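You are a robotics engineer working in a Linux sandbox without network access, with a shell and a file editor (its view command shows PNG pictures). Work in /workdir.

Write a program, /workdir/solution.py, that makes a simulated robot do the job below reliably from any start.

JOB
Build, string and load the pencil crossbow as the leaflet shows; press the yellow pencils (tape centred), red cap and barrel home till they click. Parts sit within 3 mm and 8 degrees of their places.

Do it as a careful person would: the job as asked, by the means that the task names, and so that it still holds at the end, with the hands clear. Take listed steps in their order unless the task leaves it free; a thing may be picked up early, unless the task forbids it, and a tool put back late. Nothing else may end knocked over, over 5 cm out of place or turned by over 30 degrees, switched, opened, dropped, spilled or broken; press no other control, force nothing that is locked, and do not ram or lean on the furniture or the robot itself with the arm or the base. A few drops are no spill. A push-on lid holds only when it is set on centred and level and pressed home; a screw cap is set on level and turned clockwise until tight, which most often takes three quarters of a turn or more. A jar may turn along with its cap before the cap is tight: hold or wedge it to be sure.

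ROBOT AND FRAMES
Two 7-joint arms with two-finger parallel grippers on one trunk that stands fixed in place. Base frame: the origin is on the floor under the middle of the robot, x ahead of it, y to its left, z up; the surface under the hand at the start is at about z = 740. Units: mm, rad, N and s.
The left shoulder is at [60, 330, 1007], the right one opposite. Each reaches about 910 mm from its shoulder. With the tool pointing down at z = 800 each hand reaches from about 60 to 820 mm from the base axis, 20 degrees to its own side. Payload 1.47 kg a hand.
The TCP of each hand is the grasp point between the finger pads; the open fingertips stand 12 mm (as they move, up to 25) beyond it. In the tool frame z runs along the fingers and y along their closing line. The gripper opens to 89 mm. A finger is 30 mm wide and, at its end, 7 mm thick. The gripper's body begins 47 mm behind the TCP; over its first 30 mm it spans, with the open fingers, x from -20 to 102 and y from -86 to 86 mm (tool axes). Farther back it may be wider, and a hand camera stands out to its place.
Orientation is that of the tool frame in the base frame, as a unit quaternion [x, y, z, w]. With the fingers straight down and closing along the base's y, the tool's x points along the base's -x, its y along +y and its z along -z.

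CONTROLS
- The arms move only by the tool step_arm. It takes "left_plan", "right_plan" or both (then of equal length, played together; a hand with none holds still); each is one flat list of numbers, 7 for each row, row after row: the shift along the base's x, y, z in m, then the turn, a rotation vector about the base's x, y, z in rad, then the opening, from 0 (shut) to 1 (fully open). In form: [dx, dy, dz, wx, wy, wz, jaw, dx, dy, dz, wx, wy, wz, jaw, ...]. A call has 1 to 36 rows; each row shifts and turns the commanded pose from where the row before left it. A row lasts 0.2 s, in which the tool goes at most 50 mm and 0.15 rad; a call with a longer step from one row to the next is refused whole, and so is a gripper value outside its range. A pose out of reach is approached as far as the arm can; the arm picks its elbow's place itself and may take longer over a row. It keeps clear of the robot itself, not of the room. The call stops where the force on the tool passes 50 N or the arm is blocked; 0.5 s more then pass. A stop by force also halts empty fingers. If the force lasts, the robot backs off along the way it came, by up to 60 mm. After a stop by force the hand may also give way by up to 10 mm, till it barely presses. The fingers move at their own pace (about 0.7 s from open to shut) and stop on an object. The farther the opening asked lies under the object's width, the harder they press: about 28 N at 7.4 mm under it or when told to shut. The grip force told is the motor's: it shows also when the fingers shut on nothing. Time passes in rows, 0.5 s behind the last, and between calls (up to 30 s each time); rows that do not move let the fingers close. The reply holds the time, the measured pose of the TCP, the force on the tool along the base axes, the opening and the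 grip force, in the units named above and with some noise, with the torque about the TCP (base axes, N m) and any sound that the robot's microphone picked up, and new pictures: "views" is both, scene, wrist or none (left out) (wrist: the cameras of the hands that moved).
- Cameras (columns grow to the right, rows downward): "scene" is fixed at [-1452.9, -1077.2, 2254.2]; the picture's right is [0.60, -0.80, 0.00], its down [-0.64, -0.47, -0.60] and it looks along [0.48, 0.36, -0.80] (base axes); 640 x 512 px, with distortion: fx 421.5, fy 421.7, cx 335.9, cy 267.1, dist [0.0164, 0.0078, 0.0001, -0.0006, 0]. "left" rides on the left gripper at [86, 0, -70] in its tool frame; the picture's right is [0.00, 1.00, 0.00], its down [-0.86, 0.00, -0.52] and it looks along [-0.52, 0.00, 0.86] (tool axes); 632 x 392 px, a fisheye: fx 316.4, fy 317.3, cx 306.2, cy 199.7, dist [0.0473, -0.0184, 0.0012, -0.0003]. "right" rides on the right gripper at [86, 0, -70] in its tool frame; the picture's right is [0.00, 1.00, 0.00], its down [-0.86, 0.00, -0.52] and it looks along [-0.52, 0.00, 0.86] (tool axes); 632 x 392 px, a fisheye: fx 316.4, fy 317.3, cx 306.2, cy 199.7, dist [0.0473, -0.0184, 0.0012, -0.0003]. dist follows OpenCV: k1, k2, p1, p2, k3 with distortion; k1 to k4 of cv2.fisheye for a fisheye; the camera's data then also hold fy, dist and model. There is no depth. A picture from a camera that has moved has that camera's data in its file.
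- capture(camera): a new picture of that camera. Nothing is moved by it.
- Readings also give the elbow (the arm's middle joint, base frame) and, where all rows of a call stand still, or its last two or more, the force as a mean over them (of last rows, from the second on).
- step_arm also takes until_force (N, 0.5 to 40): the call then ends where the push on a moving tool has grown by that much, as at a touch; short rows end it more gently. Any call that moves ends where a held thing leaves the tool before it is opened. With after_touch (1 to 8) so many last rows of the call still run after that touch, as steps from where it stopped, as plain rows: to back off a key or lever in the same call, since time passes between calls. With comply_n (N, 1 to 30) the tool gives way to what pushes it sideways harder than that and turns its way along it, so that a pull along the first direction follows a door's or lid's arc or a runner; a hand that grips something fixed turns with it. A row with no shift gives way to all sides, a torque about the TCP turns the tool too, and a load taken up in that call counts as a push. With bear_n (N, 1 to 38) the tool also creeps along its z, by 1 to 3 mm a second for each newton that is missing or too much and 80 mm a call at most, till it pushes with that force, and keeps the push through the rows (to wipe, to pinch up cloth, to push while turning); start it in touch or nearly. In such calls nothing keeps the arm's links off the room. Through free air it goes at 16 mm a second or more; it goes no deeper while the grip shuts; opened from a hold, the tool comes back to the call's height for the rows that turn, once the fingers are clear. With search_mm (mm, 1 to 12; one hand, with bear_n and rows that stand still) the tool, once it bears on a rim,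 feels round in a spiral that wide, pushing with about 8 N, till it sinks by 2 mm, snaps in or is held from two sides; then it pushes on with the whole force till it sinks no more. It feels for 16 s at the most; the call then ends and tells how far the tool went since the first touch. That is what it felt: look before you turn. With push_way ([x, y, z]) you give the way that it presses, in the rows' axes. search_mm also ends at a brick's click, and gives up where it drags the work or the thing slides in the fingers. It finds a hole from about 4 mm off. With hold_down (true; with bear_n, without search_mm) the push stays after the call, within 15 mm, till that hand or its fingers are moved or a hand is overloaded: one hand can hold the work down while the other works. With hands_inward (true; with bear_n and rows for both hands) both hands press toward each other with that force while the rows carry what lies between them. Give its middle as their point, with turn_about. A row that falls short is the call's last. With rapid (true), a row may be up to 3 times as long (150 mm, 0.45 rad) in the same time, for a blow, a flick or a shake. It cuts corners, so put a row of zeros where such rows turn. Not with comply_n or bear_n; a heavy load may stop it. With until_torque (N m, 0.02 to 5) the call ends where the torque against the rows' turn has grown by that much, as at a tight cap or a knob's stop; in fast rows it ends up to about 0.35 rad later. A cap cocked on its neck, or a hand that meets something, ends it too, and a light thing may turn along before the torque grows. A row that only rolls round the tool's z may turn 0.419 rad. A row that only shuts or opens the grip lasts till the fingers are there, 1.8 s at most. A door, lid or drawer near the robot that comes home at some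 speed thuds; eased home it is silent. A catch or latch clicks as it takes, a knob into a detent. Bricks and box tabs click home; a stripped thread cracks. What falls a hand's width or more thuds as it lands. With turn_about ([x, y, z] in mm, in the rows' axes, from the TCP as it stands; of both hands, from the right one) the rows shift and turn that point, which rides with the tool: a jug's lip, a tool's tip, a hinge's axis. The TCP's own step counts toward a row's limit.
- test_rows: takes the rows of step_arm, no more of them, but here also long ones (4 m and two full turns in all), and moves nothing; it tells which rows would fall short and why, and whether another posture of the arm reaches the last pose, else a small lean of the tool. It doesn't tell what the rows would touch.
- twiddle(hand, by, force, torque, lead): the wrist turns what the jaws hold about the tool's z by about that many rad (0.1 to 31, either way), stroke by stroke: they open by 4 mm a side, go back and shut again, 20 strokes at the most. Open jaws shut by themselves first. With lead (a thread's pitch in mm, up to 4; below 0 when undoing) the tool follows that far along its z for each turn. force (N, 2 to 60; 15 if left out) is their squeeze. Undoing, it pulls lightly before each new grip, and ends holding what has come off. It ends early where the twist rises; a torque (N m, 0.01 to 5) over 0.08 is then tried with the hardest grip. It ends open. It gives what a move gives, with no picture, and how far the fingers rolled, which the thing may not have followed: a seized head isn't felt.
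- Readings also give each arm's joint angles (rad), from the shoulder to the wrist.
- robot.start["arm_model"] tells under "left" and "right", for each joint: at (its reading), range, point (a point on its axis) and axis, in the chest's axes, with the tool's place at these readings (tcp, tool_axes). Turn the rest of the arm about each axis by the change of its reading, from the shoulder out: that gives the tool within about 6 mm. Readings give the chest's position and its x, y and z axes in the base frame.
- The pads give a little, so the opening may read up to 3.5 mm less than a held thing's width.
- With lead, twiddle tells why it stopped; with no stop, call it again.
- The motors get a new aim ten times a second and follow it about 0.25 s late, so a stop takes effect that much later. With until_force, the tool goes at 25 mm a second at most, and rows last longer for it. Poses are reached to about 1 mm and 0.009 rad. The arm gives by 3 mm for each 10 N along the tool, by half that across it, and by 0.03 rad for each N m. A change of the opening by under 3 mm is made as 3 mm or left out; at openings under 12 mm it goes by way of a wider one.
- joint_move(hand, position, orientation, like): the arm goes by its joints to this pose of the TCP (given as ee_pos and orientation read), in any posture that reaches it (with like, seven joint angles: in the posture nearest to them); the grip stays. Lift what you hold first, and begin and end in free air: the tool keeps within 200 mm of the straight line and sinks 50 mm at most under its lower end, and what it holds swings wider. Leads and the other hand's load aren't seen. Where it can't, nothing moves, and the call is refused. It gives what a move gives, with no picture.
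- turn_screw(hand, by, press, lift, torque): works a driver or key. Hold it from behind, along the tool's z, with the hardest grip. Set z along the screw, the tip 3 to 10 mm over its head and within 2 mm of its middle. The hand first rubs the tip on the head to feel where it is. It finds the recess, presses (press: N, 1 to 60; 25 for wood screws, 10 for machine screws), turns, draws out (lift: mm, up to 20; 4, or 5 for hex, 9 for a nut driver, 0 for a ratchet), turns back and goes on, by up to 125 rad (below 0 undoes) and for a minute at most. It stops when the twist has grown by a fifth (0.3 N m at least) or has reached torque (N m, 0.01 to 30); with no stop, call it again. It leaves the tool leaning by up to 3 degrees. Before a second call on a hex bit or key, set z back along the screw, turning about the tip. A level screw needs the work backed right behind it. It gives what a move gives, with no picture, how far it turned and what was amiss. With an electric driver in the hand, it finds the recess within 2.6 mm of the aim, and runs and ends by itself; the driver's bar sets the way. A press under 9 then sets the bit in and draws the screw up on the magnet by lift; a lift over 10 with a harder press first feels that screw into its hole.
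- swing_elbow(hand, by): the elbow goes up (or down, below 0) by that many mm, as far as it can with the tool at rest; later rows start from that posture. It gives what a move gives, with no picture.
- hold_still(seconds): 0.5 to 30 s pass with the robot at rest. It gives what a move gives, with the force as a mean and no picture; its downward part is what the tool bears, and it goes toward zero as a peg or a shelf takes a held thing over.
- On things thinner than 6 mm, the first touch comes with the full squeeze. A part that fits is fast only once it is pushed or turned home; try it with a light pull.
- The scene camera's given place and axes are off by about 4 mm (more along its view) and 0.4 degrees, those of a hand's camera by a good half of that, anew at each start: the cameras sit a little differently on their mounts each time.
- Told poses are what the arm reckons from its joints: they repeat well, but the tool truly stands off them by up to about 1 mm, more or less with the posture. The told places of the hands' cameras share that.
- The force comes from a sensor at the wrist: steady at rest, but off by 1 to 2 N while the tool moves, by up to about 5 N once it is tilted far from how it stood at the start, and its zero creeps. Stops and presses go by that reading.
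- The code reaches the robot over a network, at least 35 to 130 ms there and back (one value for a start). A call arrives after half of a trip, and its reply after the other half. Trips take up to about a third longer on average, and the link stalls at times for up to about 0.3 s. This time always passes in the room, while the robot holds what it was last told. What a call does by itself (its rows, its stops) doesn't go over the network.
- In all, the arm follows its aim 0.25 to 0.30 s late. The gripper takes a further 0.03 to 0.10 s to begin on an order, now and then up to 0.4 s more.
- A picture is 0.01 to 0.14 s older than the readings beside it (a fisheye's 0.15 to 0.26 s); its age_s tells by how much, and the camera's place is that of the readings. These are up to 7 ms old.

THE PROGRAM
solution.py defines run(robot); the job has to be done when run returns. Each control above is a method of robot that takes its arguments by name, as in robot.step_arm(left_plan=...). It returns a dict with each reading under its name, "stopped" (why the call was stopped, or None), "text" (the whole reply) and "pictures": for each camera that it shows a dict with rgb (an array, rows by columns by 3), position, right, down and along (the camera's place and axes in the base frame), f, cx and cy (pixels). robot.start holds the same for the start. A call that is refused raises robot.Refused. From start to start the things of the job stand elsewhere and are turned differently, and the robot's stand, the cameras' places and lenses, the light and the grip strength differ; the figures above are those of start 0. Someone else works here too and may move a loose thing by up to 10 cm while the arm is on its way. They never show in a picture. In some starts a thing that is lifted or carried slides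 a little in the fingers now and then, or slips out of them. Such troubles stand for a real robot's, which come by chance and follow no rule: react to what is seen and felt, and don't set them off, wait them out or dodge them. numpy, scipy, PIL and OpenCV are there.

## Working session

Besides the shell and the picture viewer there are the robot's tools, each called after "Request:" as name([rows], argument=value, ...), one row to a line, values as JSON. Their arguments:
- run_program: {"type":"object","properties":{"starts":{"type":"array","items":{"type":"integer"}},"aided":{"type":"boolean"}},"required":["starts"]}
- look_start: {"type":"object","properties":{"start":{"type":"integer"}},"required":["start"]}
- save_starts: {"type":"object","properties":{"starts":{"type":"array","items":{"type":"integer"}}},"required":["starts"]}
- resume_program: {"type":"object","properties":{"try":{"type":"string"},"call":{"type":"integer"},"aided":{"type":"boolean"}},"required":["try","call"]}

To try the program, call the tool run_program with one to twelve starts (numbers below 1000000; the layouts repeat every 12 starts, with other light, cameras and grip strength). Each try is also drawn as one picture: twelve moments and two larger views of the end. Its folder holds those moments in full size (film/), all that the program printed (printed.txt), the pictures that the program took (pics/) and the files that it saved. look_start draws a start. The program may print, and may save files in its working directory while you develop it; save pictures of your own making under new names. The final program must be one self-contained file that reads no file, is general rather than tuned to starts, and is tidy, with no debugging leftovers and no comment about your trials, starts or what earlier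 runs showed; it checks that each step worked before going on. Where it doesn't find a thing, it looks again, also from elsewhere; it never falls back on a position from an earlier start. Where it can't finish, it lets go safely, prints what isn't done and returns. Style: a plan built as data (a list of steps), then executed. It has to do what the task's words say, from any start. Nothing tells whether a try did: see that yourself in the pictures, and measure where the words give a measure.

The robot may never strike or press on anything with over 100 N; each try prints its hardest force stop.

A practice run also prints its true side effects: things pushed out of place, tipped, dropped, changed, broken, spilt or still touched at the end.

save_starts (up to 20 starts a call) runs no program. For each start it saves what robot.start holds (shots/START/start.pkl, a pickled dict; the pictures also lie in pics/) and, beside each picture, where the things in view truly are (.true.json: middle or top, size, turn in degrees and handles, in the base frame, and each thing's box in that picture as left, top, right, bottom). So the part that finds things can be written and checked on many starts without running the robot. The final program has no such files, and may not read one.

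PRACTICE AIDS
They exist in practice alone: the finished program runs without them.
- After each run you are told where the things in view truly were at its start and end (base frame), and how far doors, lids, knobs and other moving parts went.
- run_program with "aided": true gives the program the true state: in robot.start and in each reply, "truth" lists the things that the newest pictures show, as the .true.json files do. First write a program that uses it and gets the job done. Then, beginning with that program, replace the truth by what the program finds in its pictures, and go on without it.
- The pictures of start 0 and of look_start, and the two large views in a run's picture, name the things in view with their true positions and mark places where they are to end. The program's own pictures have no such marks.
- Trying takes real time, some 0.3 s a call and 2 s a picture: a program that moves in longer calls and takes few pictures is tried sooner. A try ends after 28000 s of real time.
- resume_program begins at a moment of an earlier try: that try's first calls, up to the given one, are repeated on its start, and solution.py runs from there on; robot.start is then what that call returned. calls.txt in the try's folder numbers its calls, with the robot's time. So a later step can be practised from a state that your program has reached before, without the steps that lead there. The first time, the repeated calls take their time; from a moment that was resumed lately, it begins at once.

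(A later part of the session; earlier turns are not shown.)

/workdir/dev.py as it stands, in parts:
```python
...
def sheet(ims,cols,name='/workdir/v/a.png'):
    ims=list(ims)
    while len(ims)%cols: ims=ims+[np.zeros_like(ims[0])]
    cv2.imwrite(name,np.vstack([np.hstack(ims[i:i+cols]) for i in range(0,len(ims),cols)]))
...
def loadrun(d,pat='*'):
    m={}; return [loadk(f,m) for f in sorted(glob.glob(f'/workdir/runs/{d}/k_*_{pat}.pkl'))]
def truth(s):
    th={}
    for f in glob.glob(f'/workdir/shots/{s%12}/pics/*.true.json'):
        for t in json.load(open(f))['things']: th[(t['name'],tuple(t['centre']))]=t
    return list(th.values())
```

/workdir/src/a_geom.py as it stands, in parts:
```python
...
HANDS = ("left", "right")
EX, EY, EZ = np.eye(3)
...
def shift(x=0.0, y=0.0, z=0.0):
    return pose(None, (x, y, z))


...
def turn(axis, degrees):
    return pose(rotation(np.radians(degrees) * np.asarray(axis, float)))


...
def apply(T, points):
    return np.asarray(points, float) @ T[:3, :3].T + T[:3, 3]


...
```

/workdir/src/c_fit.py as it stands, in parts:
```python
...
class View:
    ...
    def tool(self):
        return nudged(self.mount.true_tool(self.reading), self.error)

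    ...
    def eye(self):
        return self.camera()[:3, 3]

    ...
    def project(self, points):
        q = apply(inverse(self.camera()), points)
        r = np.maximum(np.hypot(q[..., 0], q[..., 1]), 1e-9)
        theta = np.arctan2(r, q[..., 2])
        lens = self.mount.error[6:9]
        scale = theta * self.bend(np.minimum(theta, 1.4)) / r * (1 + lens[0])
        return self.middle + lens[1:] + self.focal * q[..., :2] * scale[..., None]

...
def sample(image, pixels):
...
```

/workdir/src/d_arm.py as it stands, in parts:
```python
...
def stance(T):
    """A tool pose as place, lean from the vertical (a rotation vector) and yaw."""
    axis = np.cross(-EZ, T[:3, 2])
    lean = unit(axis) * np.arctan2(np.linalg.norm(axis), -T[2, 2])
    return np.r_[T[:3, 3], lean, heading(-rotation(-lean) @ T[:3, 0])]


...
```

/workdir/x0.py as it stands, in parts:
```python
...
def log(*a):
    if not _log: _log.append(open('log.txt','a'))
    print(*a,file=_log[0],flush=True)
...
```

```bash
cd /workdir && cat x0.py dev.py mk.py
```

```text
import pickle, time, os
np.set_printoptions(suppress=True,precision=2,linewidth=170)
def colour_map(v,c): return None
_log=[]
def log(*a):
    if not _log: _log.append(open('log.txt','a'))
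    print(*a,file=_log[0],flush=True)
class Proxy:
    def __init__(s,r,n=0): s.r=r; s.n=n; s.start=r.start; s.Refused=r.Refused; s.truth={}; s.note(r.start); s.heard=0
    def note(s,rep):
        if rep.get('truth'): s.lasttruth=rep['truth']
    def __getattr__(s,k):
        f=getattr(s.r,k)
        def g(**kw):
            s.n+=1; rep=f(**kw); s.note(rep); s.heard+=bool(rep.get('heard'))
            if k!='capture' and k!='test_rows':
                extra={a:b for a,b in rep.items() if not a.startswith(('left_','right_','chest','stopped in','stops so')) and 'joints allow' not in a and a not in('text','pictures','truth','clock') and b is not None}
                if 'by as much' in extra.get('stopped',''): del extra['stopped']
                if extra: log('   #',s.n,rep['clock'],extra)
            if k=='test_rows' and 'every row' not in rep['text']: log('   #',s.n,rep['text'][:260])
            return rep
        return g
def keep(v,tag,**kw):
    keep.n=getattr(keep,'n',0)+1
    pickle.dump(dict(hand=v.hand,told=v.mount.told,merr=v.mount.error,rgb=v.rgb,focal=v.focal,middle=v.middle,dist=v.dist,reading=v.reading,error=v.error,opening=v.opening,**kw),open(f'k_{keep.n:03d}_{tag}.pkl','wb'))
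    return v
def eye_pose(arm,P,yaw,pitch,polar,side,dist):
    """tool pose that sees P at this polar angle from tool z and sideways angle"""
    R=turn(EZ,yaw)@turn(EY,-pitch)@DOWN
    d=unit([-np.tan(np.radians(polar)),np.tan(np.radians(side))/np.cos(np.radians(polar)),1])
    return shift(*(np.array(P,float)-R[:3,:3]@(arm.mount.place()[:3,3]+dist*d)))@R
def over(T,z): 
    U=T.copy(); U[2,3]=max(z,T[2,3]); return U
def travel(arm,T,z=885,**kw):
    if arm.tool()[2,3]<z-5: arm.move(over(arm.tool(),z))
    H=over(T,z); q=arm.posture(H)
    if q is None: log('NO POSTURE',stance(H)); arm.move(H)
    else: arm.swing(H,q)
    if T[2,3]<z: return arm.move(T,**kw)
def tr(robot,*names):
    for t in robot.lasttruth:
        if any(n in t['name'] for n in names): log('      truth',t['name'],t['centre'],t.get('yaw'),t.get('tilt'),{k:v for k,v in t.items() if k not in('name','centre','yaw','tilt','size','box','foot_top_z')})
def checkpoint(robot,rig,S,tag):
    pickle.dump(dict(S=S,err={h:a.mount.error for h,a in rig.arms.items()},told={h:a.mount.told for h,a in rig.arms.items()},jaw={h:a.jaw for h,a in rig.arms.items()},chain={h:vars(a.chain) for h,a in rig.arms.items()},n=robot.n),open(f'cp_{tag}.pkl','wb'))
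    log('CHECKPOINT',tag,'call',robot.n,'clock',rig.reply['clock'])
def restore(robot,f):
    d=pickle.load(open(f,'rb')); rig=Rig.__new__(Rig); rig.robot=robot; rig.reply=robot.start; rig.clicks=0; rig.arms={}; robot.n=d['n']
    for h in HANDS:
        a=Arm.__new__(Arm); a.rig=rig; a.hand=h; a.jaw=d['jaw'][h]; a.mount=Mount.__new__(Mount); a.mount.told=d['told'][h]; a.mount.error=d['err'][h]
        a.chain=Chain.__new__(Chain); vars(a.chain).update(d['chain'][h]); rig.arms[h]=a
    return rig,d['S']
def G_at(p,width,below,yaw=0,pitch=0):
    """tool pose in the part's frame: fingertips `below` under p; camera on +x side for yaw=0"""
    return shift(*p)@turn(EZ,yaw)@turn(EY,pitch)@turn(EX,180)@shift(z=below-fingertip(width))
def rel(A,B):
    d=twist_between(np.eye(4),inverse(A)@B); return np.r_[d[:3],np.degrees(d[3:])]
def bodies(S,*skip): return [Body(SHAPES[k.rstrip('12')],T) for k,T in S.items() if k not in skip]
def inspect_(a,P,S,yaw,specs=((20,-25,150),(20,25,150)),tag='look',pitch=0):
    vs=[]
    for i,(polar,side,dist) in enumerate(specs):
        T=eye_pose(a,P,yaw,pitch,polar,side,dist)
        if i==0: travel(a,T,rest=1); vs.append(a.look())
        else: vs.append(a.look(T))
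        keep(vs[-1],tag,P=P)
    return vs
def pick(a,T,G,width,kind):
    g=T@G; a.jaw=width+11
    travel(a,g@shift(z=-35)); a.set_jaw(width+11); a.move(g@shift(z=-8)); r=a.move(g,mm=4,until_force=4); a.settle(g); a.set_jaw(0)
    log('pick',kind,'opening',a.opening(),'grip',a.read('grip_force'),'force',a.force(),rel(g,a.tool()))
    H=inverse(a.tool())@T; a.move(raised(a.tool(),30),mm=15); return H
def inhand(a,H,kind,S,skip):
    v=keep(a.look(),'hand'+kind,H=H,S=dict(S))
    sp=[3,.4,3,.01,.1,.01]
    b=Body(SHAPES[kind],H,sp,hand=a.hand); j=Body(SHAPES['jig'],S['jig'])
    fit([b,j],[v],(6,4,2.5,1.5),screens=bodies(S,'jig',skip))
    log('inhand',kind,rel(H,b.T),'score',round(b.score,2),round(j.score,2),'view err',v.error[:3],np.degrees(v.error[3:]),'opening',a.opening())
    return b.T,v
def guarded(a,T,force,mm=1.0,ref=None):
    t=a.tool(); r=a.move(T,mm=mm,until_force=force); log('  guarded',force,'->',r and r[:18],'short',rel(T,a.tool()) if ref is None else rel(ref,a.tool()),'F',a.force(),'clicks',a.rig.clicks); return r
ROD=[30,30,30,.001,.1,.1]
def check(a,S,k,goal,yaw,P=None,sp=LOOSE):
    a.jaw=89
    v=inspect_(a,goal[:3,3] if P is None else P,S,yaw,tag='after'+k); b=fit([Body(SHAPES[k.rstrip('12')],goal,sp),Body(SHAPES['jig'],S['jig'],[3,3,.01,.0001,.0001,.02])],v,screens=bodies(S,'jig',k)); log('placed',k,rel(goal,b.T),round(b.score,2)); S[k]=b.T
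def press(a,T,op,forces):
    robot=a.rig.robot
    a.jaw=op; travel(a,raised(T,10)); a.set_jaw(op); a.settle(raised(T,5)); c=robot.heard
    for f in forces:
        guarded(a,raised(T,-15),f,mm=.8,ref=T)
        if robot.heard>c: break
    a.move(raised(T,30))
def locate(a,S,kind,P,yaw,guesses,specs=((20,-25,150),(20,25,150),(42,0,150))):
    a.jaw=89; v=inspect_(a,P,S,yaw,specs,tag='find'+kind)
    best=[fit([Body(SHAPES[kind],shift(*P)@g@shift(*-SHAPES[kind].centre),LOOSE)],v,(12,10,8,6,4,3,2),settle=False) for g in guesses]
    b=max(best,key=lambda b:b.score); fit([b],v); log('found',kind,b.T[:3],round(b.score,2)); return b.T
FLAT=[30,30,.3,.001,.001,.5]
def rejig(a,S,yaw,P=(0,0,60),names=('cap','yellow1','yellow2','green1','green2')):
    a.jaw=89; J=S['jig']; v=inspect_(a,apply(J,P),S,yaw,tag='rejig')
    b=fit([Body(SHAPES['jig'],J,[10,10,.01,.0001,.0001,.1])],v,screens=bodies(S,'jig')); log('jig moved',rel(J,b.T),round(b.score,2))
    M=b.T@inverse(J); S['jig']=b.T
    for k in S:
        if k!='jig' and apply(inverse(J),S[k][:3,3])[2]>45: S[k]=M@S[k]
    return b.T
def feel(a):
    a.play(a.still(3)); return a.force()
def slide(a,H,goal,dist,step=1.5,limit=3.5,soft=True):
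    """push along goal's -x from dist to 0; log force in goal axes"""
    F0=feel(a); Rg=goal[:3,:3]; bad=0
    for i in range(80):
        p=rel(goal,a.tool()@H); F=Rg.T@(a.force()-F0); log('   slide',p,'F',F)
        if p[0]<.3: return True
        if F[0]>limit: return False
        d=np.array([-min(step if p[0]>dist-14 else 3*step,p[0]),0,0])
        if soft: d[1:]=np.where(np.abs(F[1:])>.4,F[1:]*[.12,.2],0)
        a.play([np.r_[Rg@d/1000,0,0,0,a.jaw/89]]+a.still(3))
def hold(a,T,force=15):
    a.jaw=0; travel(a,raised(T,8)); a.set_jaw(0); a.move(raised(T,-4),mm=2,until_force=3)
    a.play(a.still(8),bear_n=force,hold_down=True); log('hold',rel(T,a.tool()),a.force(),a.rig.reply['text'][:200])
def mount(R,S,kind,name,H,goal,d,lift,limit=3.5,back=24):
    """d: distance at first touch; lift: centre height over goal when resting on the pencils"""
    robot=R.rig.robot
    top=raised(goal@shift(back),lift)
    R.move(raised(top@inverse(H),5),mm=12,rest=1)
    v=keep(R.look(),'hand'+kind,H=H,S=dict(S)); b=Body(SHAPES[kind],H,[2,1,.5,.03,.05,.05],hand=R.hand); fit([b,Body(SHAPES['jig'],S['jig'])],[v],screens=bodies(S,'jig',name)); log('inhand',rel(H,b.T),b.score,v.error[:3]); H=b.T
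    R.settle(raised(top@inverse(H),2.5)); guarded(R,raised(top@inverse(H),-4),1.5,mm=.5,ref=top@inverse(H))
    p=rel(top,R.tool()@H); log('touch',p); H=H@shift(z=-p[2])
    R.move(raised(R.tool(),3)); pre=goal@shift(d+3)
    R.move(raised(pre@inverse(H),lift+3),mm=8,rest=3); log('F',R.force()); R.move(pre@inverse(H),mm=8); R.settle(pre@inverse(H),.15); keep(R.look(),'pre',H=H,S=dict(S)); log('F',feel(R))
    slide(R,H,goal@shift(-2),d+5,limit=limit)
    keep(R.look(),'low'); R.set_jaw(32); R.move(raised(R.tool(),40))
import sys,glob,os,pickle,json,inspect,time
import numpy as np
np.set_printoptions(suppress=True,precision=2,linewidth=170)
for _f in sorted(glob.glob('/workdir/src/*.py')):
    exec(compile(open(_f).read(),_f,'exec'),globals())
from scipy.optimize import least_squares
def ld(f): return np.load(f,allow_pickle=True).item()
def defaults(f): return {k:v.default for k,v in inspect.signature(f).parameters.items()}
def crop(view,P,half,size=400,bodies=(),gain=1.15,label=None,fing=True):
    P=np.array(P,float); C=view.camera(); o=C[:3,3]; z=P-o; D=np.linalg.norm(z); z/=D
    x=-C[:3,0]; x=unit(x-z*(x@z)); y=np.cross(z,x)
    g=(np.arange(size)-(size-1)/2)/(size/2)*half
    u,v=np.meshgrid(g,g); m=view.project(P+u[...,None]*x+v[...,None]*y).astype(np.float32)
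    im=cv2.remap(np.ascontiguousarray(view.rgb[:,:,::-1]),m[...,0],m[...,1],cv2.INTER_CUBIC)
    im=np.clip(255*(im/255.)**0.8*gain,0,255).astype(np.uint8)
    others=list(bodies)+([Body(fingers(view.opening),np.eye(4),hand=view.hand)] if fing else [])
    for k,b in enumerate(bodies):
        if b.seen_at(view) is None: continue
        idx,_=visible_edges(view,b,others); d=apply(b.seen_at(view),b.shape.points[idx])-o; d=d*(D/(d@z))[:,None]
        for p in np.stack([d@x,d@y],-1)/half*(size/2)+(size-1)/2:
            if abs(p).max()<5000: cv2.circle(im,(int(p[0]*4),int(p[1]*4)),4,[(255,255,0),(255,0,255),(0,255,255),(0,255,0)][k%4],-1,cv2.LINE_AA,2)
    if label is not None: cv2.putText(im,str(label),(5,18),0,0.55,(0,0,255),2)
    return im
def sheet(ims,cols,name='/workdir/v/a.png'):
    ims=list(ims)
    while len(ims)%cols: ims=ims+[np.zeros_like(ims[0])]
    cv2.imwrite(name,np.vstack([np.hstack(ims[i:i+cols]) for i in range(0,len(ims),cols)]))
def fitdims(fn,par,free,groups,reaches=(3,2,1.5),spacing=1,screens=(),wprior=0.3):
    """groups: list of (body, views); the body's shape is replaced"""
    par=dict(par)
    for reach in reaches:
        sh=Shape(fn(**par),spacing); obs=[]
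        for b,vs in groups:
            b.shape=sh
            for v in vs:
                m=measure(v,b,[b]+list(screens)+list(getattr(b,'screens',[])),reach)
                if m: obs.append((groups.index((b,vs)),v,sh.source[m[0]],m[1],m[2],m[4]*m[5]))
        G=len(groups); N=len(obs)
        def res(x):
            p=dict(par); p.update(zip(free,x[6*G+3*N:])); V=np.vstack(fn(**p)); out=[]
            for i,(gi,v,s,u,n,q) in enumerate(obs):
                b=groups[gi][0]; T=b.seen_at(v)@nudged(np.eye(4),x[6*gi:6*gi+6]*[1,1,1,.03,.03,.03]*(b.spread is not None))
                a,c=V[s[:,0].astype(int)],V[s[:,1].astype(int)]
                out.append(((v.project(apply(T,a+(c-a)*s[:,2:])+x[6*G+3*i:6*G+3*i+3]*(b.hand is None))-u)*n).sum(1)*np.sqrt(q))
            return np.r_[np.concatenate(out),x[:6*G]*.05,x[6*G:6*G+3*N]*2,wprior*(x[6*G+3*N:]-x0[6*G+3*N:])]
        x0=np.r_[np.zeros(6*G+3*N),[par[k] for k in free]]
        r=least_squares(res,x0,loss='cauchy',f_scale=max(.4,reach/5),max_nfev=10); x=r.x
        for gi,(b,vs) in enumerate(groups): b.T=b.T@nudged(np.eye(4),x[6*gi:6*gi+6]*[1,1,1,.03,.03,.03]*(b.spread is not None))
        par.update(zip(free,x[6*G+3*N:]))
    print(fn.__name__,'med',np.median(np.abs(r.fun)).round(3),{k:round(float(v),2) for k,v in par.items()})
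    for b,vs in groups: b.shape=Shape(fn(**par),spacing)
    return par
def loadk(f,mounts=None):
    d=pickle.load(open(f,'rb')); v=View.__new__(View)
    mounts={} if mounts is None else mounts
    if d['hand'] not in mounts:
        m=Mount.__new__(Mount); m.told=d['told']; m.error=d['merr'].copy(); mounts[d['hand']]=m
    v.mount=mounts[d['hand']]
    for k in ('hand','rgb','focal','middle','dist','reading','error','opening'): setattr(v,k,d[k])
    v.smooth=cv2.GaussianBlur(255*(v.rgb.astype(np.float32)/255)**1.6,(0,0),0.7); v.size=np.array(v.rgb.shape[1::-1]); v.maps={}; v.raw=d; v.tag=f[:-4].split('_')[-1]; v.file=f
    return v
def loadrun(d,pat='*'):
    m={}; return [loadk(f,m) for f in sorted(glob.glob(f'/workdir/runs/{d}/k_*_{pat}.pkl'))]
def truth(s):
    th={}
    for f in glob.glob(f'/workdir/shots/{s%12}/pics/*.true.json'):
        for t in json.load(open(f))['things']: th[(t['name'],tuple(t['centre']))]=t
    return list(th.values())
"""mk.py [extra.py ...] -> solution.py"""
import sys,glob
parts=[open(f).read().strip('\n') for f in sorted(glob.glob('/workdir/src/*.py'))+sys.argv[1:]]
open('/workdir/solution.py','w').write('\n\n\n'.join(parts)+'\n')
compile(open('/workdir/solution.py').read(),'s','exec')
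```

```bash
cd /workdir && cat x1.py && python -c "
from dev import *
for s in range(12):
    print('--',s)
    for t in truth(s):
        if any(k in t['name'] for k in ('pencil','barrel','dart','table')): continue
        print('  ',t['name'],t['centre'],t.get('yaw'),t.get('tilt'))
" | head -170; ls runs/008_start0
```

```text
def run(robot):
    t0=time.time()
    robot=Proxy(robot); rig,S=restore(robot,'/workdir/runs/017_start0/cp_tip2.pkl'); L,R=rig.arms['left'],rig.arms['right']
    SHAPES['tipr']=Shape([apply(turn(EZ,180),p) for p in SHAPES['tip'].pieces],1.2)
    J=rejig(R,S,-90); R.move(raised(R.tool(),50)); travel(R,PARK['right'])
    L.jaw=89; v=inspect_(L,[390,376,765],S,180,((20,-25,170),(20,25,170)),tag='rack')
    bs=[Body(SHAPES['barrel'],shift(446,378,765)@turn(EZ,2),[5,5,1,.001,.02,.05]),Body(SHAPES['dart'],shift(320,375,766)@turn(EZ,182)@shift(31.5),[5,5,1,.001,.02,.05])]
    fit(bs,v); log([(b.T[:3],b.score) for b in bs])
    H=pick(L,bs[0].T,G_at((0,0,0),8,3,yaw=0),8,'barrel')
    goal=J@shift(50,0,75.3)@turn(EZ,180)
    travel(L,raised(goal@inverse(H),20),rest=1); inhand(L,H,'barrel',S,'barrel')
    T=goal@inverse(H); L.settle(raised(T,12)); guarded(L,raised(T,2),2,ref=T); keep(L.look(),'low'); L.set_jaw(14); L.move(raised(T,40)); S['barrel']=goal
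    check(L,S,'barrel',goal,180,sp=ROD); tr(robot,'barrel')
    press(L,J@G_at((32,0,79.3),0,0,yaw=90),0,(6,10,15,20,25,30))
    J=rejig(L,S,180,P=(50,0,70)); check(L,S,'barrel',J@shift(49,0,75.3),180,sp=ROD); tr(robot,'barrel')
    checkpoint(robot,rig,dict(S,dart=bs[1].T),'barrel')
    keep(L.look(eye_pose(L,apply(J,(89,0,75)),-95,0,0,0,125)),'bore')
    H=pick(L,bs[1].T,G_at((-19,0,0),3,4,yaw=180),3,'dart')
    goal=S['barrel']@shift(40); log(rel(J,goal))
    goal=J@shift(*rel(J,goal)[:3])
    top=raised(goal@shift(75),3.95+1.45)
    travel(L,raised(top@inverse(H),8),rest=1); inhand(L,H,'dart',S,'dart')
    L.settle(raised(top@inverse(H),2.5)); guarded(L,raised(top@inverse(H),-4),1,mm=.4,ref=top@inverse(H)); p=rel(top,L.tool()@H); log('touch',p); H=H@shift(z=-p[2])
    L.move(raised(L.tool(),3)); pre=goal@shift(83)
    L.move(raised(pre@inverse(H),8),mm=8); L.move(pre@inverse(H),mm=8); L.settle(pre@inverse(H),.15); keep(L.look(),'pre',H=H,S=dict(S))
    slide(L,H,goal@shift(39),44)
    keep(L.look(),'low'); L.set_jaw(14); L.move(raised(L.tool(),40)); check(L,S,'dart',goal@shift(39),180,sp=ROD); tr(robot,'dart')
    H=pick0(L,S['dart'],G_at((17,0,0),12,5,yaw=180),12)
    slide(L,H,goal@shift(-2),60); L.set_jaw(20); L.move(raised(L.tool(),40)); check(L,S,'dart',goal,180,sp=ROD); tr(robot,'dart')
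    L.move(raised(L.tool(),50)); travel(L,PARK['left'])
    checkpoint(robot,rig,S,'dart')
    R.jaw=89; v=inspect_(R,[334,-55,760],S,0,((20,-25,190),(20,25,190)),tag='findpeg')
    bs=[fit([Body(SHAPES['peg'],shift(334,-55,755.2)@turn(EZ,116+a)@shift(8),FLAT)],v,(8,6,4,3,2)) for a in (0,180)]; log([b.score for b in bs])
    B=max(bs,key=lambda b:b.score).T; log(B)
    SHAPES['pegr']=Shape([apply(turn(EZ,180),p) for p in SHAPES['peg'].pieces],1.2); B=B@turn(EZ,180)
    H=pick(R,B,G_at((0,0,0),21.8,4,yaw=0),21.8,'peg')
    goal=J@shift(-141.5,0,63.8)@turn(EZ,180)
    travel(R,raised(goal@inverse(H),40))
    mount(R,S,'pegr','pegr',H,goal,12.25+9.6,6.2+3.46,back=4,limit=3.5)
    check(R,S,'pegr',goal,-130); tr(robot,'peg','stock','jig')
    checkpoint(robot,rig,S,'peg')
    log('real',time.time()-t0,'sim',rig.reply['clock'],'calls',robot.n)
def pick0(a,T,G,width):
    g=T@G; a.jaw=width+11
    travel(a,g@shift(z=-35)); a.set_jaw(width+11); a.move(g@shift(z=-8)); a.settle(g); a.set_jaw(0); log('regrip',a.opening(),a.force()); return inverse(a.tool())@T
-- 0
   crossbow jig [391.0, 184.0, 774.0] -94.0 0
   cross saddle [350.0, -267.0, 750.0] -61.0 0
   wound band [530.0, 202.0, 746.0] -32.0 0
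   wound band [405.0, -88.0, 755.0] -90.0 0
   banded clothes peg [334.0, -55.0, 763.0] 116.0 0
   string tip [333.0, 24.0, 751.0] 16.0 90
   string tip [350.0, -7.0, 763.0] 101.0 0
   cross cap [551.0, -160.0, 754.0] 111.0 20
   clip board [400.0, -103.0, 750.0] -90.0 0
   bowstring [327.0, 5.0, 753.0] None None
-- 1
   crossbow jig [515.0, 84.0, 774.0] -91.0 0
   cross saddle [354.0, -292.0, 759.0] 41.0 0
   wound band [644.0, 39.0, 746.0] 162.0 0
   wound band [505.0, -188.0, 755.0] -90.0 0
   banded clothes peg [432.0, -175.0, 763.0] 34.0 0
   string tip [565.0, -117.0, 764.0] -109.0 4
   string tip [591.0, -126.0, 763.0] 82.0 0
   cross cap [374.0, -365.0, 748.0] -178.0 0
   clip board [500.0, -203.0, 750.0] -90.0 0
   bowstring [573.0, -111.0, 759.0] None None
-- 2
   crossbow jig [472.0, 41.0, 774.0] -93.0 0
   cross saddle [613.0, -85.0, 750.0] -12.0 0
   wound band [307.0, -100.0, 746.0] -178.0 0
   wound band [455.0, -238.0, 755.0] -90.0 0
   banded clothes peg [505.0, -317.0, 758.0] -27.0 116
   string tip [658.0, -323.0, 750.0] 111.0 124
   string tip [646.0, -377.0, 748.0] 127.0 135
   cross cap [339.0, -424.0, 748.0] -28.0 0
   clip board [450.0, -253.0, 750.0] -90.0 0
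-- 3
   crossbow jig [531.0, 130.0, 774.0] -76.0 0
   cross saddle [690.0, -257.0, 750.0] 95.0 0
   wound band [610.0, -324.0, 746.0] 137.0 0
   wound band [498.0, -127.0, 755.0] -92.0 0
   banded clothes peg [350.0, -219.0, 763.0] -49.0 0
   string tip [523.0, -112.0, 763.0] 56.0 0
   string tip [587.0, -170.0, 757.0] 18.0 135
   cross cap [577.0, -67.0, 757.0] -91.0 0
   clip board [493.0, -142.0, 750.0] -92.0 0
   bowstring [544.0, -155.0, 753.0] None None
-- 4
   crossbow jig [445.0, 134.0, 774.0] -95.0 0
   cross saddle [430.0, -296.0, 758.0] -127.0 27
   wound band [307.0, 218.0, 746.0] 77.0 0
   wound band [438.0, -167.0, 755.0] -89.0 0
   banded clothes peg [336.0, -249.0, 763.0] 1.0 0
   string tip [552.0, 13.0, 751.0] -65.0 90
   string tip [406.0, -11.0, 751.0] -111.0 90
   cross cap [736.0, -222.0, 748.0] 124.0 0
   clip board [433.0, -182.0, 750.0] -89.0 0
   bowstring [479.0, -15.0, 743.0] None None
-- 5
   crossbow jig [622.0, 65.0, 774.0] -89.0 0
   cross saddle [781.0, -32.0, 750.0] 25.0 0
   wound band [528.0, -211.0, 755.0] -11.0 0
   wound band [581.0, -189.0, 755.0] -94.0 0
   banded clothes peg [634.0, -353.0, 750.0] -180.0 116
   string tip [626.0, -81.0, 751.0] -23.0 90
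   string tip [552.0, -74.0, 753.0] -10.0 90
   cross cap [677.0, -189.0, 757.0] 40.0 0
   bowstring [589.0, -61.0, 760.0] None None
   clip board [575.0, -204.0, 750.0] -94.0 0
-- 6
   crossbow jig [482.0, 93.0, 774.0] -91.0 0
   cross saddle [431.0, -72.0, 755.0] -92.0 24
   wound band [357.0, 76.0, 746.0] 101.0 0
   wound band [436.0, -179.0, 755.0] -93.0 0
   banded clothes peg [517.0, -216.0, 763.0] 68.0 0
   string tip [369.0, -90.0, 766.0] 132.0 18
   string tip [355.0, -235.0, 763.0] 129.0 0
   cross cap [677.0, -305.0, 748.0] -110.0 0
   bowstring [362.0, -162.0, 775.0] None None
   clip board [431.0, -193.0, 750.0] -93.0 0
-- 7
   crossbow jig [444.0, 185.0, 774.0] -85.0 0
   cross saddle [506.0, -165.0, 759.0] -63.0 0
   wound band [266.0, 1.0, 746.0] -93.0 180
   wound band [429.0, -76.0, 755.0] -92.0 0
   banded clothes peg [364.0, -260.0, 754.0] -32.0 0
   string tip [562.0, 81.0, 752.0] 5.0 90
   string tip [547.0, 51.0, 748.0] -37.0 135
   cross cap [607.0, 248.0, 748.0] -153.0 0
   clip board [424.0, -91.0, 750.0] -92.0 0
-- 8
   crossbow jig [394.0, 36.0, 774.0] -97.0 0
   cross saddle [403.0, -379.0, 756.0] -106.0 27
   wound band [553.0, 83.0, 746.0] -82.0 0
   wound band [396.0, -246.0, 755.0] -92.0 0
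   banded clothes peg [292.0, -184.0, 763.0] 158.0 0
   string tip [340.0, -236.0, 767.0] -149.0 47
   string tip [313.0, -251.0, 765.0] 147.0 6
   cross cap [504.0, -180.0, 757.0] 164.0 0
   clip board [391.0, -261.0, 750.0] -92.0 0
   bowstring [330.0, -254.0, 758.0] None None
-- 9
   crossbow jig [481.0, 129.0, 774.0] -83.0 0
   cross saddle [646.0, 34.0, 750.0] 79.0 0
   wound band [410.0, -318.0, 746.0] -127.0 0
   wound band [455.0, -138.0, 755.0] -90.0 0
   banded clothes peg [304.0, 12.0, 754.0] -125.0 0
   string tip [651.0, -227.0, 751.0] 15.0 90
   string tip [553.0, -239.0, 763.0] 61.0 0
   cross cap [574.0, -293.0, 750.0] -56.0 14
   clip board [450.0, -153.0, 750.0] -90.0 0
-- 10
   crossbow jig [476.0, 135.0, 774.0] -88.0 0
   cross saddle [290.0, -185.0, 759.0] 113.0 0
   wound band [378.0, -338.0, 746.0] 87.0 0
   wound band [434.0, -128.0, 755.0] -88.0 0
   banded clothes peg [634.0, -228.0, 754.0] 80.0 0
   string tip [588.0, -70.0, 763.0] -113.0 0
   string tip [573.0, -159.0, 763.0] 171.0 0
   cross cap [309.0, -261.0, 753.0] -157.0 24
   clip board [429.0, -144.0, 750.0] -88.0 0
   bowstring [555.0, -105.0, 764.0] None None
-- 11
   crossbow jig [415.0, 72.0, 774.0] -90.0 0
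   cross saddle [565.0, 37.0, 750.0] -160.0 0
   wound band [259.0, 42.0, 746.0] 103.0 0
   wound band [400.0, -193.0, 755.0] -90.0 0
   banded clothes peg [336.0, -309.0, 763.0] 174.0 0
   string tip [381.0, -163.0, 763.0] 20.0 0
   string tip [395.0, -107.0, 765.0] 132.0 4
   cross cap [653.0, -225.0, 748.0] -166.0 0
   bowstring [398.0, -115.0, 760.0] None None
calls.txt
film
film.png
k_001_start.pkl
k_002_start.pkl
k_003_survey.pkl
k_004_survey.pkl
k_005_survey.pkl
k_006_survey.pkl
k_007_survey.pkl
k_008_survey.pkl
k_009_survey.pkl
k_010_survey.pkl
k_011_jig.pkl
k_012_jig.pkl
k_013_jig.pkl
k_014_jig.pkl
k_015_saddle.pkl
k_016_saddle.pkl
k_017_saddle.pkl
k_018_band.pkl
k_019_band.pkl
k_020_band.pkl
k_021_peg.pkl
k_022_peg.pkl
k_023_peg.pkl
k_024_tip.pkl
k_025_tip.pkl
k_026_tip.pkl
k_027_tip.pkl
k_028_tip.pkl
k_029_tip.pkl
k_030_cap.pkl
k_031_cap.pkl
k_032_cap.pkl
k_033_jig.pkl
k_034_jig.pkl
k_035_jig.pkl
k_036_jig.pkl
k_037_band.pkl
k_038_band.pkl
k_039_band.pkl
k_040_rack.pkl
k_041_rack.pkl
pics
printed.txt
solution.py
```

View /workdir/start0/pics/000_scene.png

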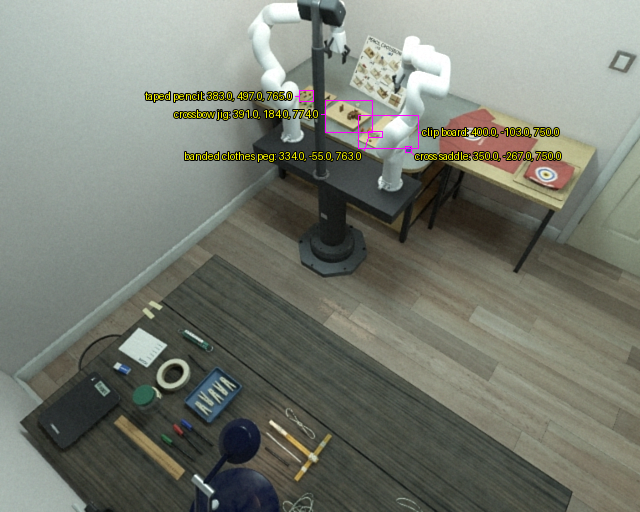

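```bash
cd /workdir && python -c "
from dev import *
vs=loadrun('008_start5','survey')
for v in vs: print(v.hand,v.eye().round(0),stance(v.tool()).round(1))
sheet([v.rgb[:,:,::-1] for v in vs],2)
for t in truth(5): print(t)
"
```

```text
left [ 243.  451. 1059.] [329.3 450.2 989.8  -0.    0.    0.   -0. ]
left [ 244.  150. 1059.] [329.6 149.3 989.5  -0.    0.    0.   -0. ]
left [ 475.  131. 1114.] [ 560.5  130.9 1044.9   -0.    -0.     0.    -0. ]
left [ 474.  430. 1115.] [ 559.9  430.1 1045.6    0.    -0.     0.    -0.1]
right [ 244. -342. 1059.] [ 330.3 -341.1  989.3   -0.    -0.     0.    -0. ]
right [ 243.  -81. 1061.] [329.  -80.  990.4  -0.    0.    0.    0.1]
right [ 475. -101. 1115.] [ 560.4 -100.2 1044.7   -0.     0.     0.     0.2]
right [ 473. -341. 1115.] [ 559.1 -339.8 1044.7   -0.     0.     0.     0.2]
{'name': 'crossbow jig', 'centre': [622.0, 65.0, 774.0], 'size': [240.0, 175.0, 68.0], 'yaw': -89.0, 'tilt': 0, 'foot_top_z': [740.0, 808.0], 'box': [136, 186, 330, 300]}
{'name': 'stock pencil', 'centre': [633.0, 360.0, 765.0], 'size': [175.0, 8.0, 7.0], 'yaw': 10.0, 'tilt': 0, 'foot_top_z': [761.0, 768.0], 'box': [451, 204, 461, 251]}
{'name': 'stock pencil', 'centre': [640.0, 321.0, 765.0], 'size': [175.0, 8.0, 7.0], 'yaw': 10.0, 'tilt': 0, 'foot_top_z': [761.0, 768.0], 'box': [423, 209, 432, 269]}
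{'name': 'cross saddle', 'centre': [781.0, -32.0, 750.0], 'size': [28.0, 28.0, 20.0], 'yaw': 25.0, 'tilt': 0, 'foot_top_z': [740.0, 760.0], 'box': [189, 305, 208, 328]}
{'name': 'wound band', 'centre': [528.0, -211.0, 755.0], 'size': [22.0, 14.0, 12.0], 'yaw': -11.0, 'tilt': 0, 'foot_top_z': [749.0, 761.0], 'box': [43, 180, 58, 199]}
{'name': 'wound band', 'centre': [581.0, -189.0, 755.0], 'size': [22.0, 14.0, 12.0], 'yaw': -94.0, 'tilt': 0, 'foot_top_z': [749.0, 761.0], 'box': [64, 214, 81, 227]}
{'name': 'banded clothes peg', 'centre': [634.0, -353.0, 750.0], 'size': [72.0, 22.0, 28.0], 'yaw': -180.0, 'tilt': 116, 'foot_top_z': [733.0, 766.0], 'box': [11, 221, 32, 259]}
{'name': 'string tip', 'centre': [626.0, -81.0, 751.0], 'size': [23.0, 23.0, 29.0], 'yaw': -23.0, 'tilt': 90, 'foot_top_z': [740.0, 763.0], 'box': [128, 234, 153, 260]}
{'name': 'string tip', 'centre': [552.0, -74.0, 753.0], 'size': [23.0, 23.0, 29.0], 'yaw': -10.0, 'tilt': 90, 'foot_top_z': [740.0, 766.0], 'box': [121, 192, 140, 217]}
{'name': 'eraser-tipped dart', 'centre': [581.0, 270.0, 766.0], 'size': [97.0, 12.0, 12.0], 'yaw': -170.0, 'tilt': 0, 'foot_top_z': [760.0, 772.0], 'box': [391, 196, 403, 259]}
{'name': 'taped pencil', 'centre': [618.0, 439.0, 765.0], 'size': [8.0, 175.0, 7.0], 'yaw': -80.0, 'tilt': 0, 'foot_top_z': [761.0, 768.0], 'box': [489, 195, 515, 289]}
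{'name': 'taped pencil', 'centre': [626.0, 400.0, 765.0], 'size': [8.0, 175.0, 7.0], 'yaw': -80.0, 'tilt': 0, 'foot_top_z': [761.0, 768.0], 'box': [470, 198, 490, 281]}
{'name': 'cross cap', 'centre': [677.0, -189.0, 757.0], 'size': [72.0, 34.0, 16.0], 'yaw': 40.0, 'tilt': 0, 'foot_top_z': [749.0, 765.0], 'box': [73, 248, 114, 289]}
{'name': 'short barrel', 'centre': [706.0, 291.0, 765.0], 'size': [80.0, 8.0, 8.0], 'yaw': 10.0, 'tilt': 14, 'foot_top_z': [760.0, 770.0], 'box': [393, 276, 401, 314]}
{'name': 'bowstring', 'centre': [589.0, -61.0, 760.0], 'corners': [[550.0, -80.0, 743.0], [549.0, -85.0, 753.0], [626.0, -69.0, 751.0], [621.0, -51.0, 774.0]], 'top_z': 780.0, 'box': [142, 227, 154, 256]}
{'name': 'clip board', 'centre': [575.0, -204.0, 750.0], 'size': [220.0, 300.0, 19.0], 'yaw': -94.0, 'tilt': 0, 'foot_top_z': [740.0, 759.0], 'box': [-7, 96, 148, 293]}
```

View /workdir/v/a.png

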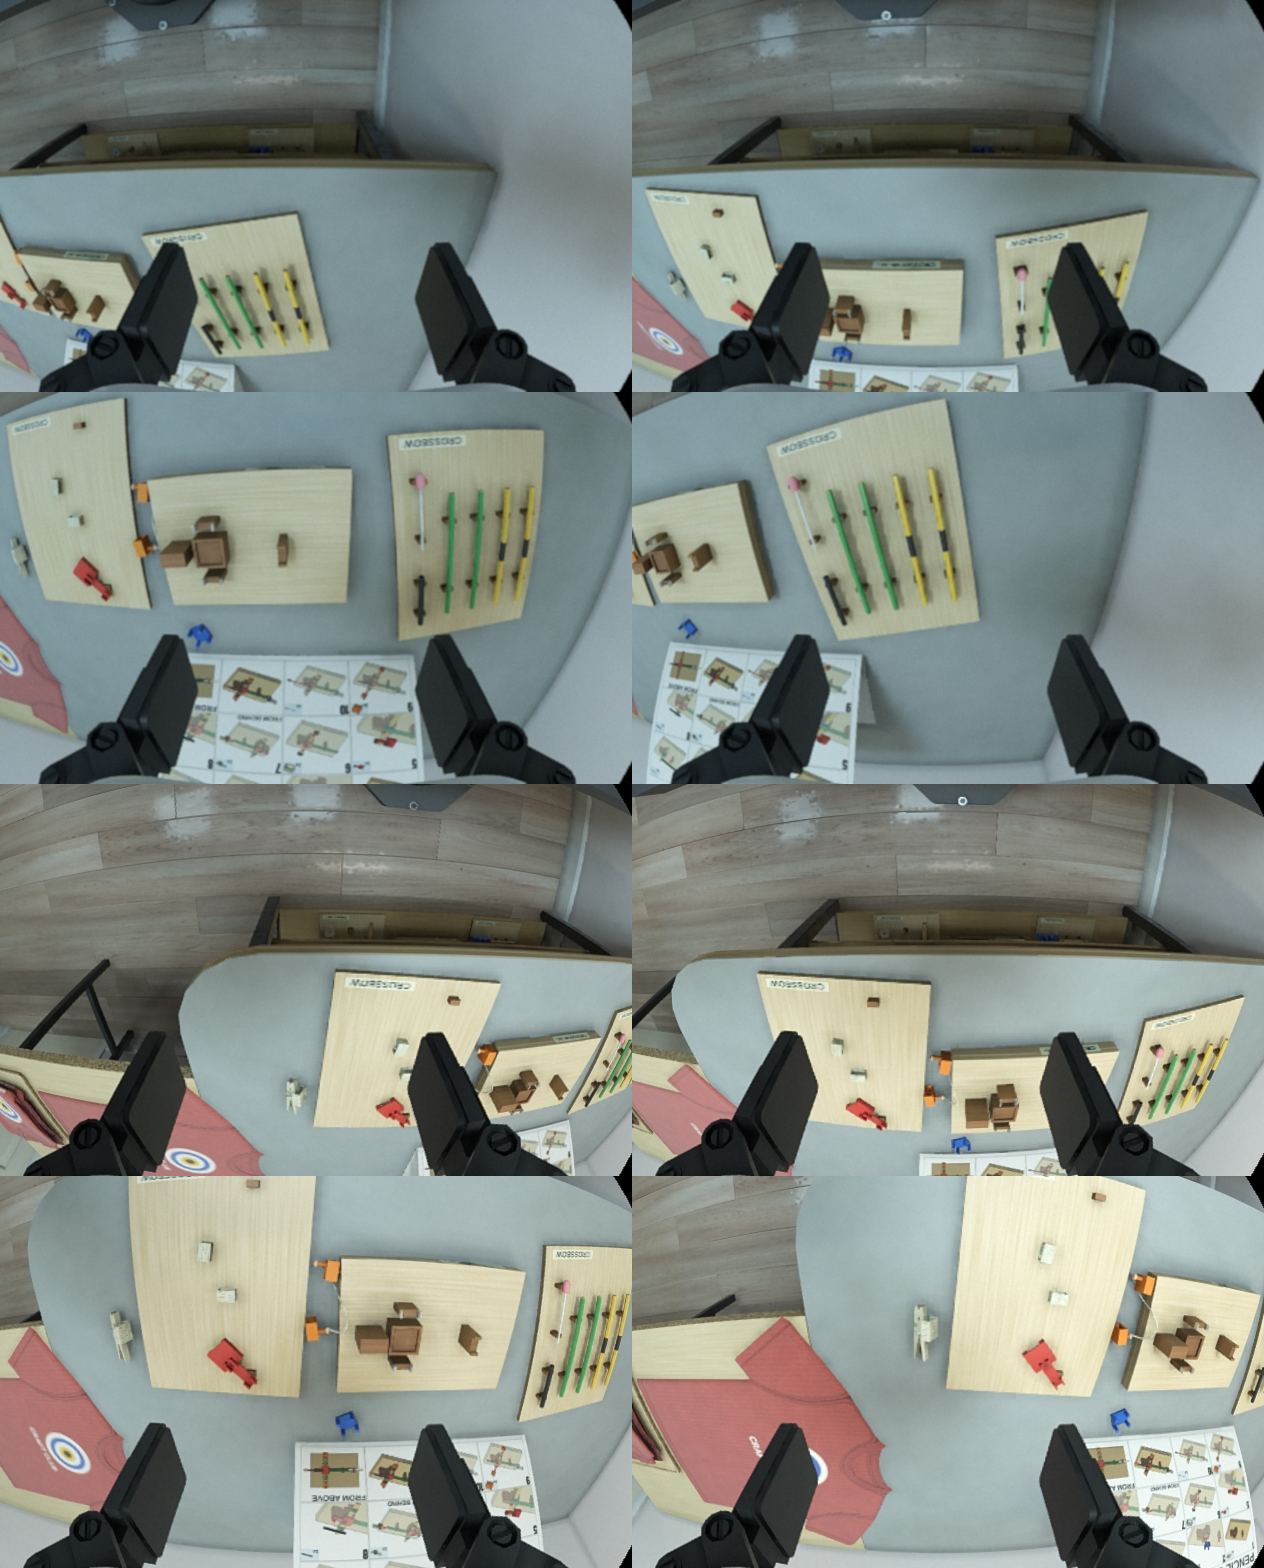

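```bash
cd /workdir && cat > t.py <<'E'
from dev import *
def chroma(v):
    l=np.log(cv2.GaussianBlur(v.rgb.astype(np.float32),(0,0),0.8)+4)
    return np.dstack([l[...,0]-l[...,1],l[...,2]-l[...,1],l.mean(2)])
ims=[]
for s in range(12):
    vs=loadrun(f'008_start{s}','survey'); T={t['name']:t for t in truth(s)}
    j=T['crossbow jig']; J=shift(*j['centre'][:2],740)@turn(EZ,j['yaw'])@shift(45)
    for h in HANDS:
        V=[v for v in vs if v.hand==h]
        c=np.vstack([chroma(v)[::3,::3].reshape(-1,3) for v in V])
        c=c[c[:,2]>np.percentile(c[:,2],60)]
        m=np.array([0.03,-0.25])
        for bw in (.07,.06,.05,.04,.03,.03,.03,.03):
            w=np.exp(-.5*(((c[:,:2]-m)/bw)**2).sum(1)); m=w@c[:,:2]/w.sum()
        v=V[2]; C=chroma(v)
        wood=np.median(sample(C,v.project(apply(J,[(-50,50,26),(-50,-50,26),(-130,50,26),(-130,-50,26),(-130,0,26)]))),0)
        br=np.median(sample(C,v.project(apply(J,[(40,0,67),(0,0,48),(35,0,67),(45,0,67),(5,5,48)]))),0)
        tab=np.median(sample(C,v.project(apply(J,[(-50,110,0),(-50,-110,0),(-130,110,0),(-130,-110,0),(0,-110,0)]))),0)
        print(s,h,m,wood,'brown',br-wood,'table',tab-wood)
    ims.append(vs[6].rgb[:,:,::-1])
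sheet([cv2.resize(i,None,fx=.75,fy=.75,interpolation=cv2.INTER_AREA) for i in ims],3)
E
python t.py
```

```text
0 left [ 0.03 -0.23] [ 0.04 -0.22  5.17] brown [-0.01  0.01  0.01] table [-0.01  0.02 -0.03]
0 right [-0.05 -0.18] [-0.04 -0.19  5.13] brown [ 0.12 -0.08 -0.78] table [ 0.    0.   -0.29]
1 left [ 0.   -0.17] [-0.01 -0.15  5.26] brown [ 0.16 -0.11 -0.41] table [-0.01  0.01 -0.01]
1 right [ 0.01 -0.19] [ 0.02 -0.18  5.38] brown [ 0.18 -0.13 -0.5 ] table [-0.11  0.13 -0.25]
2 left [-0.02 -0.2 ] [-0.02 -0.19  5.18] brown [ 0.16 -0.07 -0.38] table [-0.    0.   -0.22]
2 right [ 0.   -0.21] [ 0.01 -0.21  5.16] brown [ 0.16 -0.06 -0.63] table [-0.    0.   -0.22]
3 left [ 0.09 -0.29] [ 0.09 -0.29  5.13] brown [ 0.18 -0.12 -0.46] table [-0.12  0.14 -0.27]
3 right [ 0.03 -0.22] [ 0.03 -0.22  5.3 ] brown [ 0.18 -0.14 -0.44] table [-0.13  0.16 -0.22]
4 left [-0.01 -0.18] [-0.02 -0.17  5.14] brown [ 0.06  0.01 -0.46] table [ 0.    0.01 -0.25]
4 right [-0.03 -0.17] [-0.02 -0.17  5.15] brown [ 0.17 -0.11 -0.42] table [-0.01  0.   -0.18]
5 left [-0.04 -0.13] [-0.03 -0.12  5.17] brown [ 0.19 -0.14 -0.45] table [-0.14  0.17 -0.26]
5 right [ 0.02 -0.16] [ 0.03 -0.16  5.34] brown [ 0.21 -0.14 -0.52] table [-0.13  0.15 -0.21]
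6 left [ 0.03 -0.18] [ 0.03 -0.16  5.34] brown [ 0.14 -0.07 -0.41] table [-0.02  0.08 -0.08]
6 right [-0.03 -0.16] [-0.02 -0.14  5.28] brown [ 0.17 -0.11 -0.48] table [-0.01  0.01 -0.16]
7 left [ 0.   -0.15] [ 0.02 -0.19  4.98] brown [ 0.13 -0.   -0.28] table [ 0.    0.04 -0.15]
7 right [-0.   -0.15] [ 0.   -0.15  5.2 ] brown [ 0.2  -0.13 -0.49] table [-0.07  0.12 -0.26]
8 left [-0.01 -0.18] [-0.02 -0.15  5.1 ] brown [ 0.01 -0.01  0.01] table [-0.01  0.01 -0.01]
8 right [-0.   -0.18] [ 0.   -0.17  5.17] brown [ 0.   -0.02 -0.08] table [-0.01  0.   -0.06]
9 left [ 0.   -0.18] [-0.   -0.18  5.18] brown [ 0.16 -0.05 -0.42] table [-0.01  0.01 -0.22]
9 right [ 0.01 -0.17] [ 0.03 -0.18  5.13] brown [ 0.18 -0.08 -0.45] table [-0.02  0.04 -0.01]
10 left [ 0.02 -0.22] [ 0.01 -0.2   5.27] brown [ 0.15 -0.08 -0.4 ] table [-0.01  0.01 -0.22]
10 right [ 0.02 -0.18] [ 0.02 -0.18  5.24] brown [ 0.18 -0.12 -0.44] table [-0.    0.   -0.11]
11 left [ 0.01 -0.17] [ 0.01 -0.14  5.18] brown [ 0.   -0.02 -0.07] table [-0.   -0.01 -0.22]
11 right [ 0.02 -0.19] [ 0.03 -0.17  5.23] brown [ 0.   -0.02 -0.31] table [-0.   -0.01 -0.27]
```

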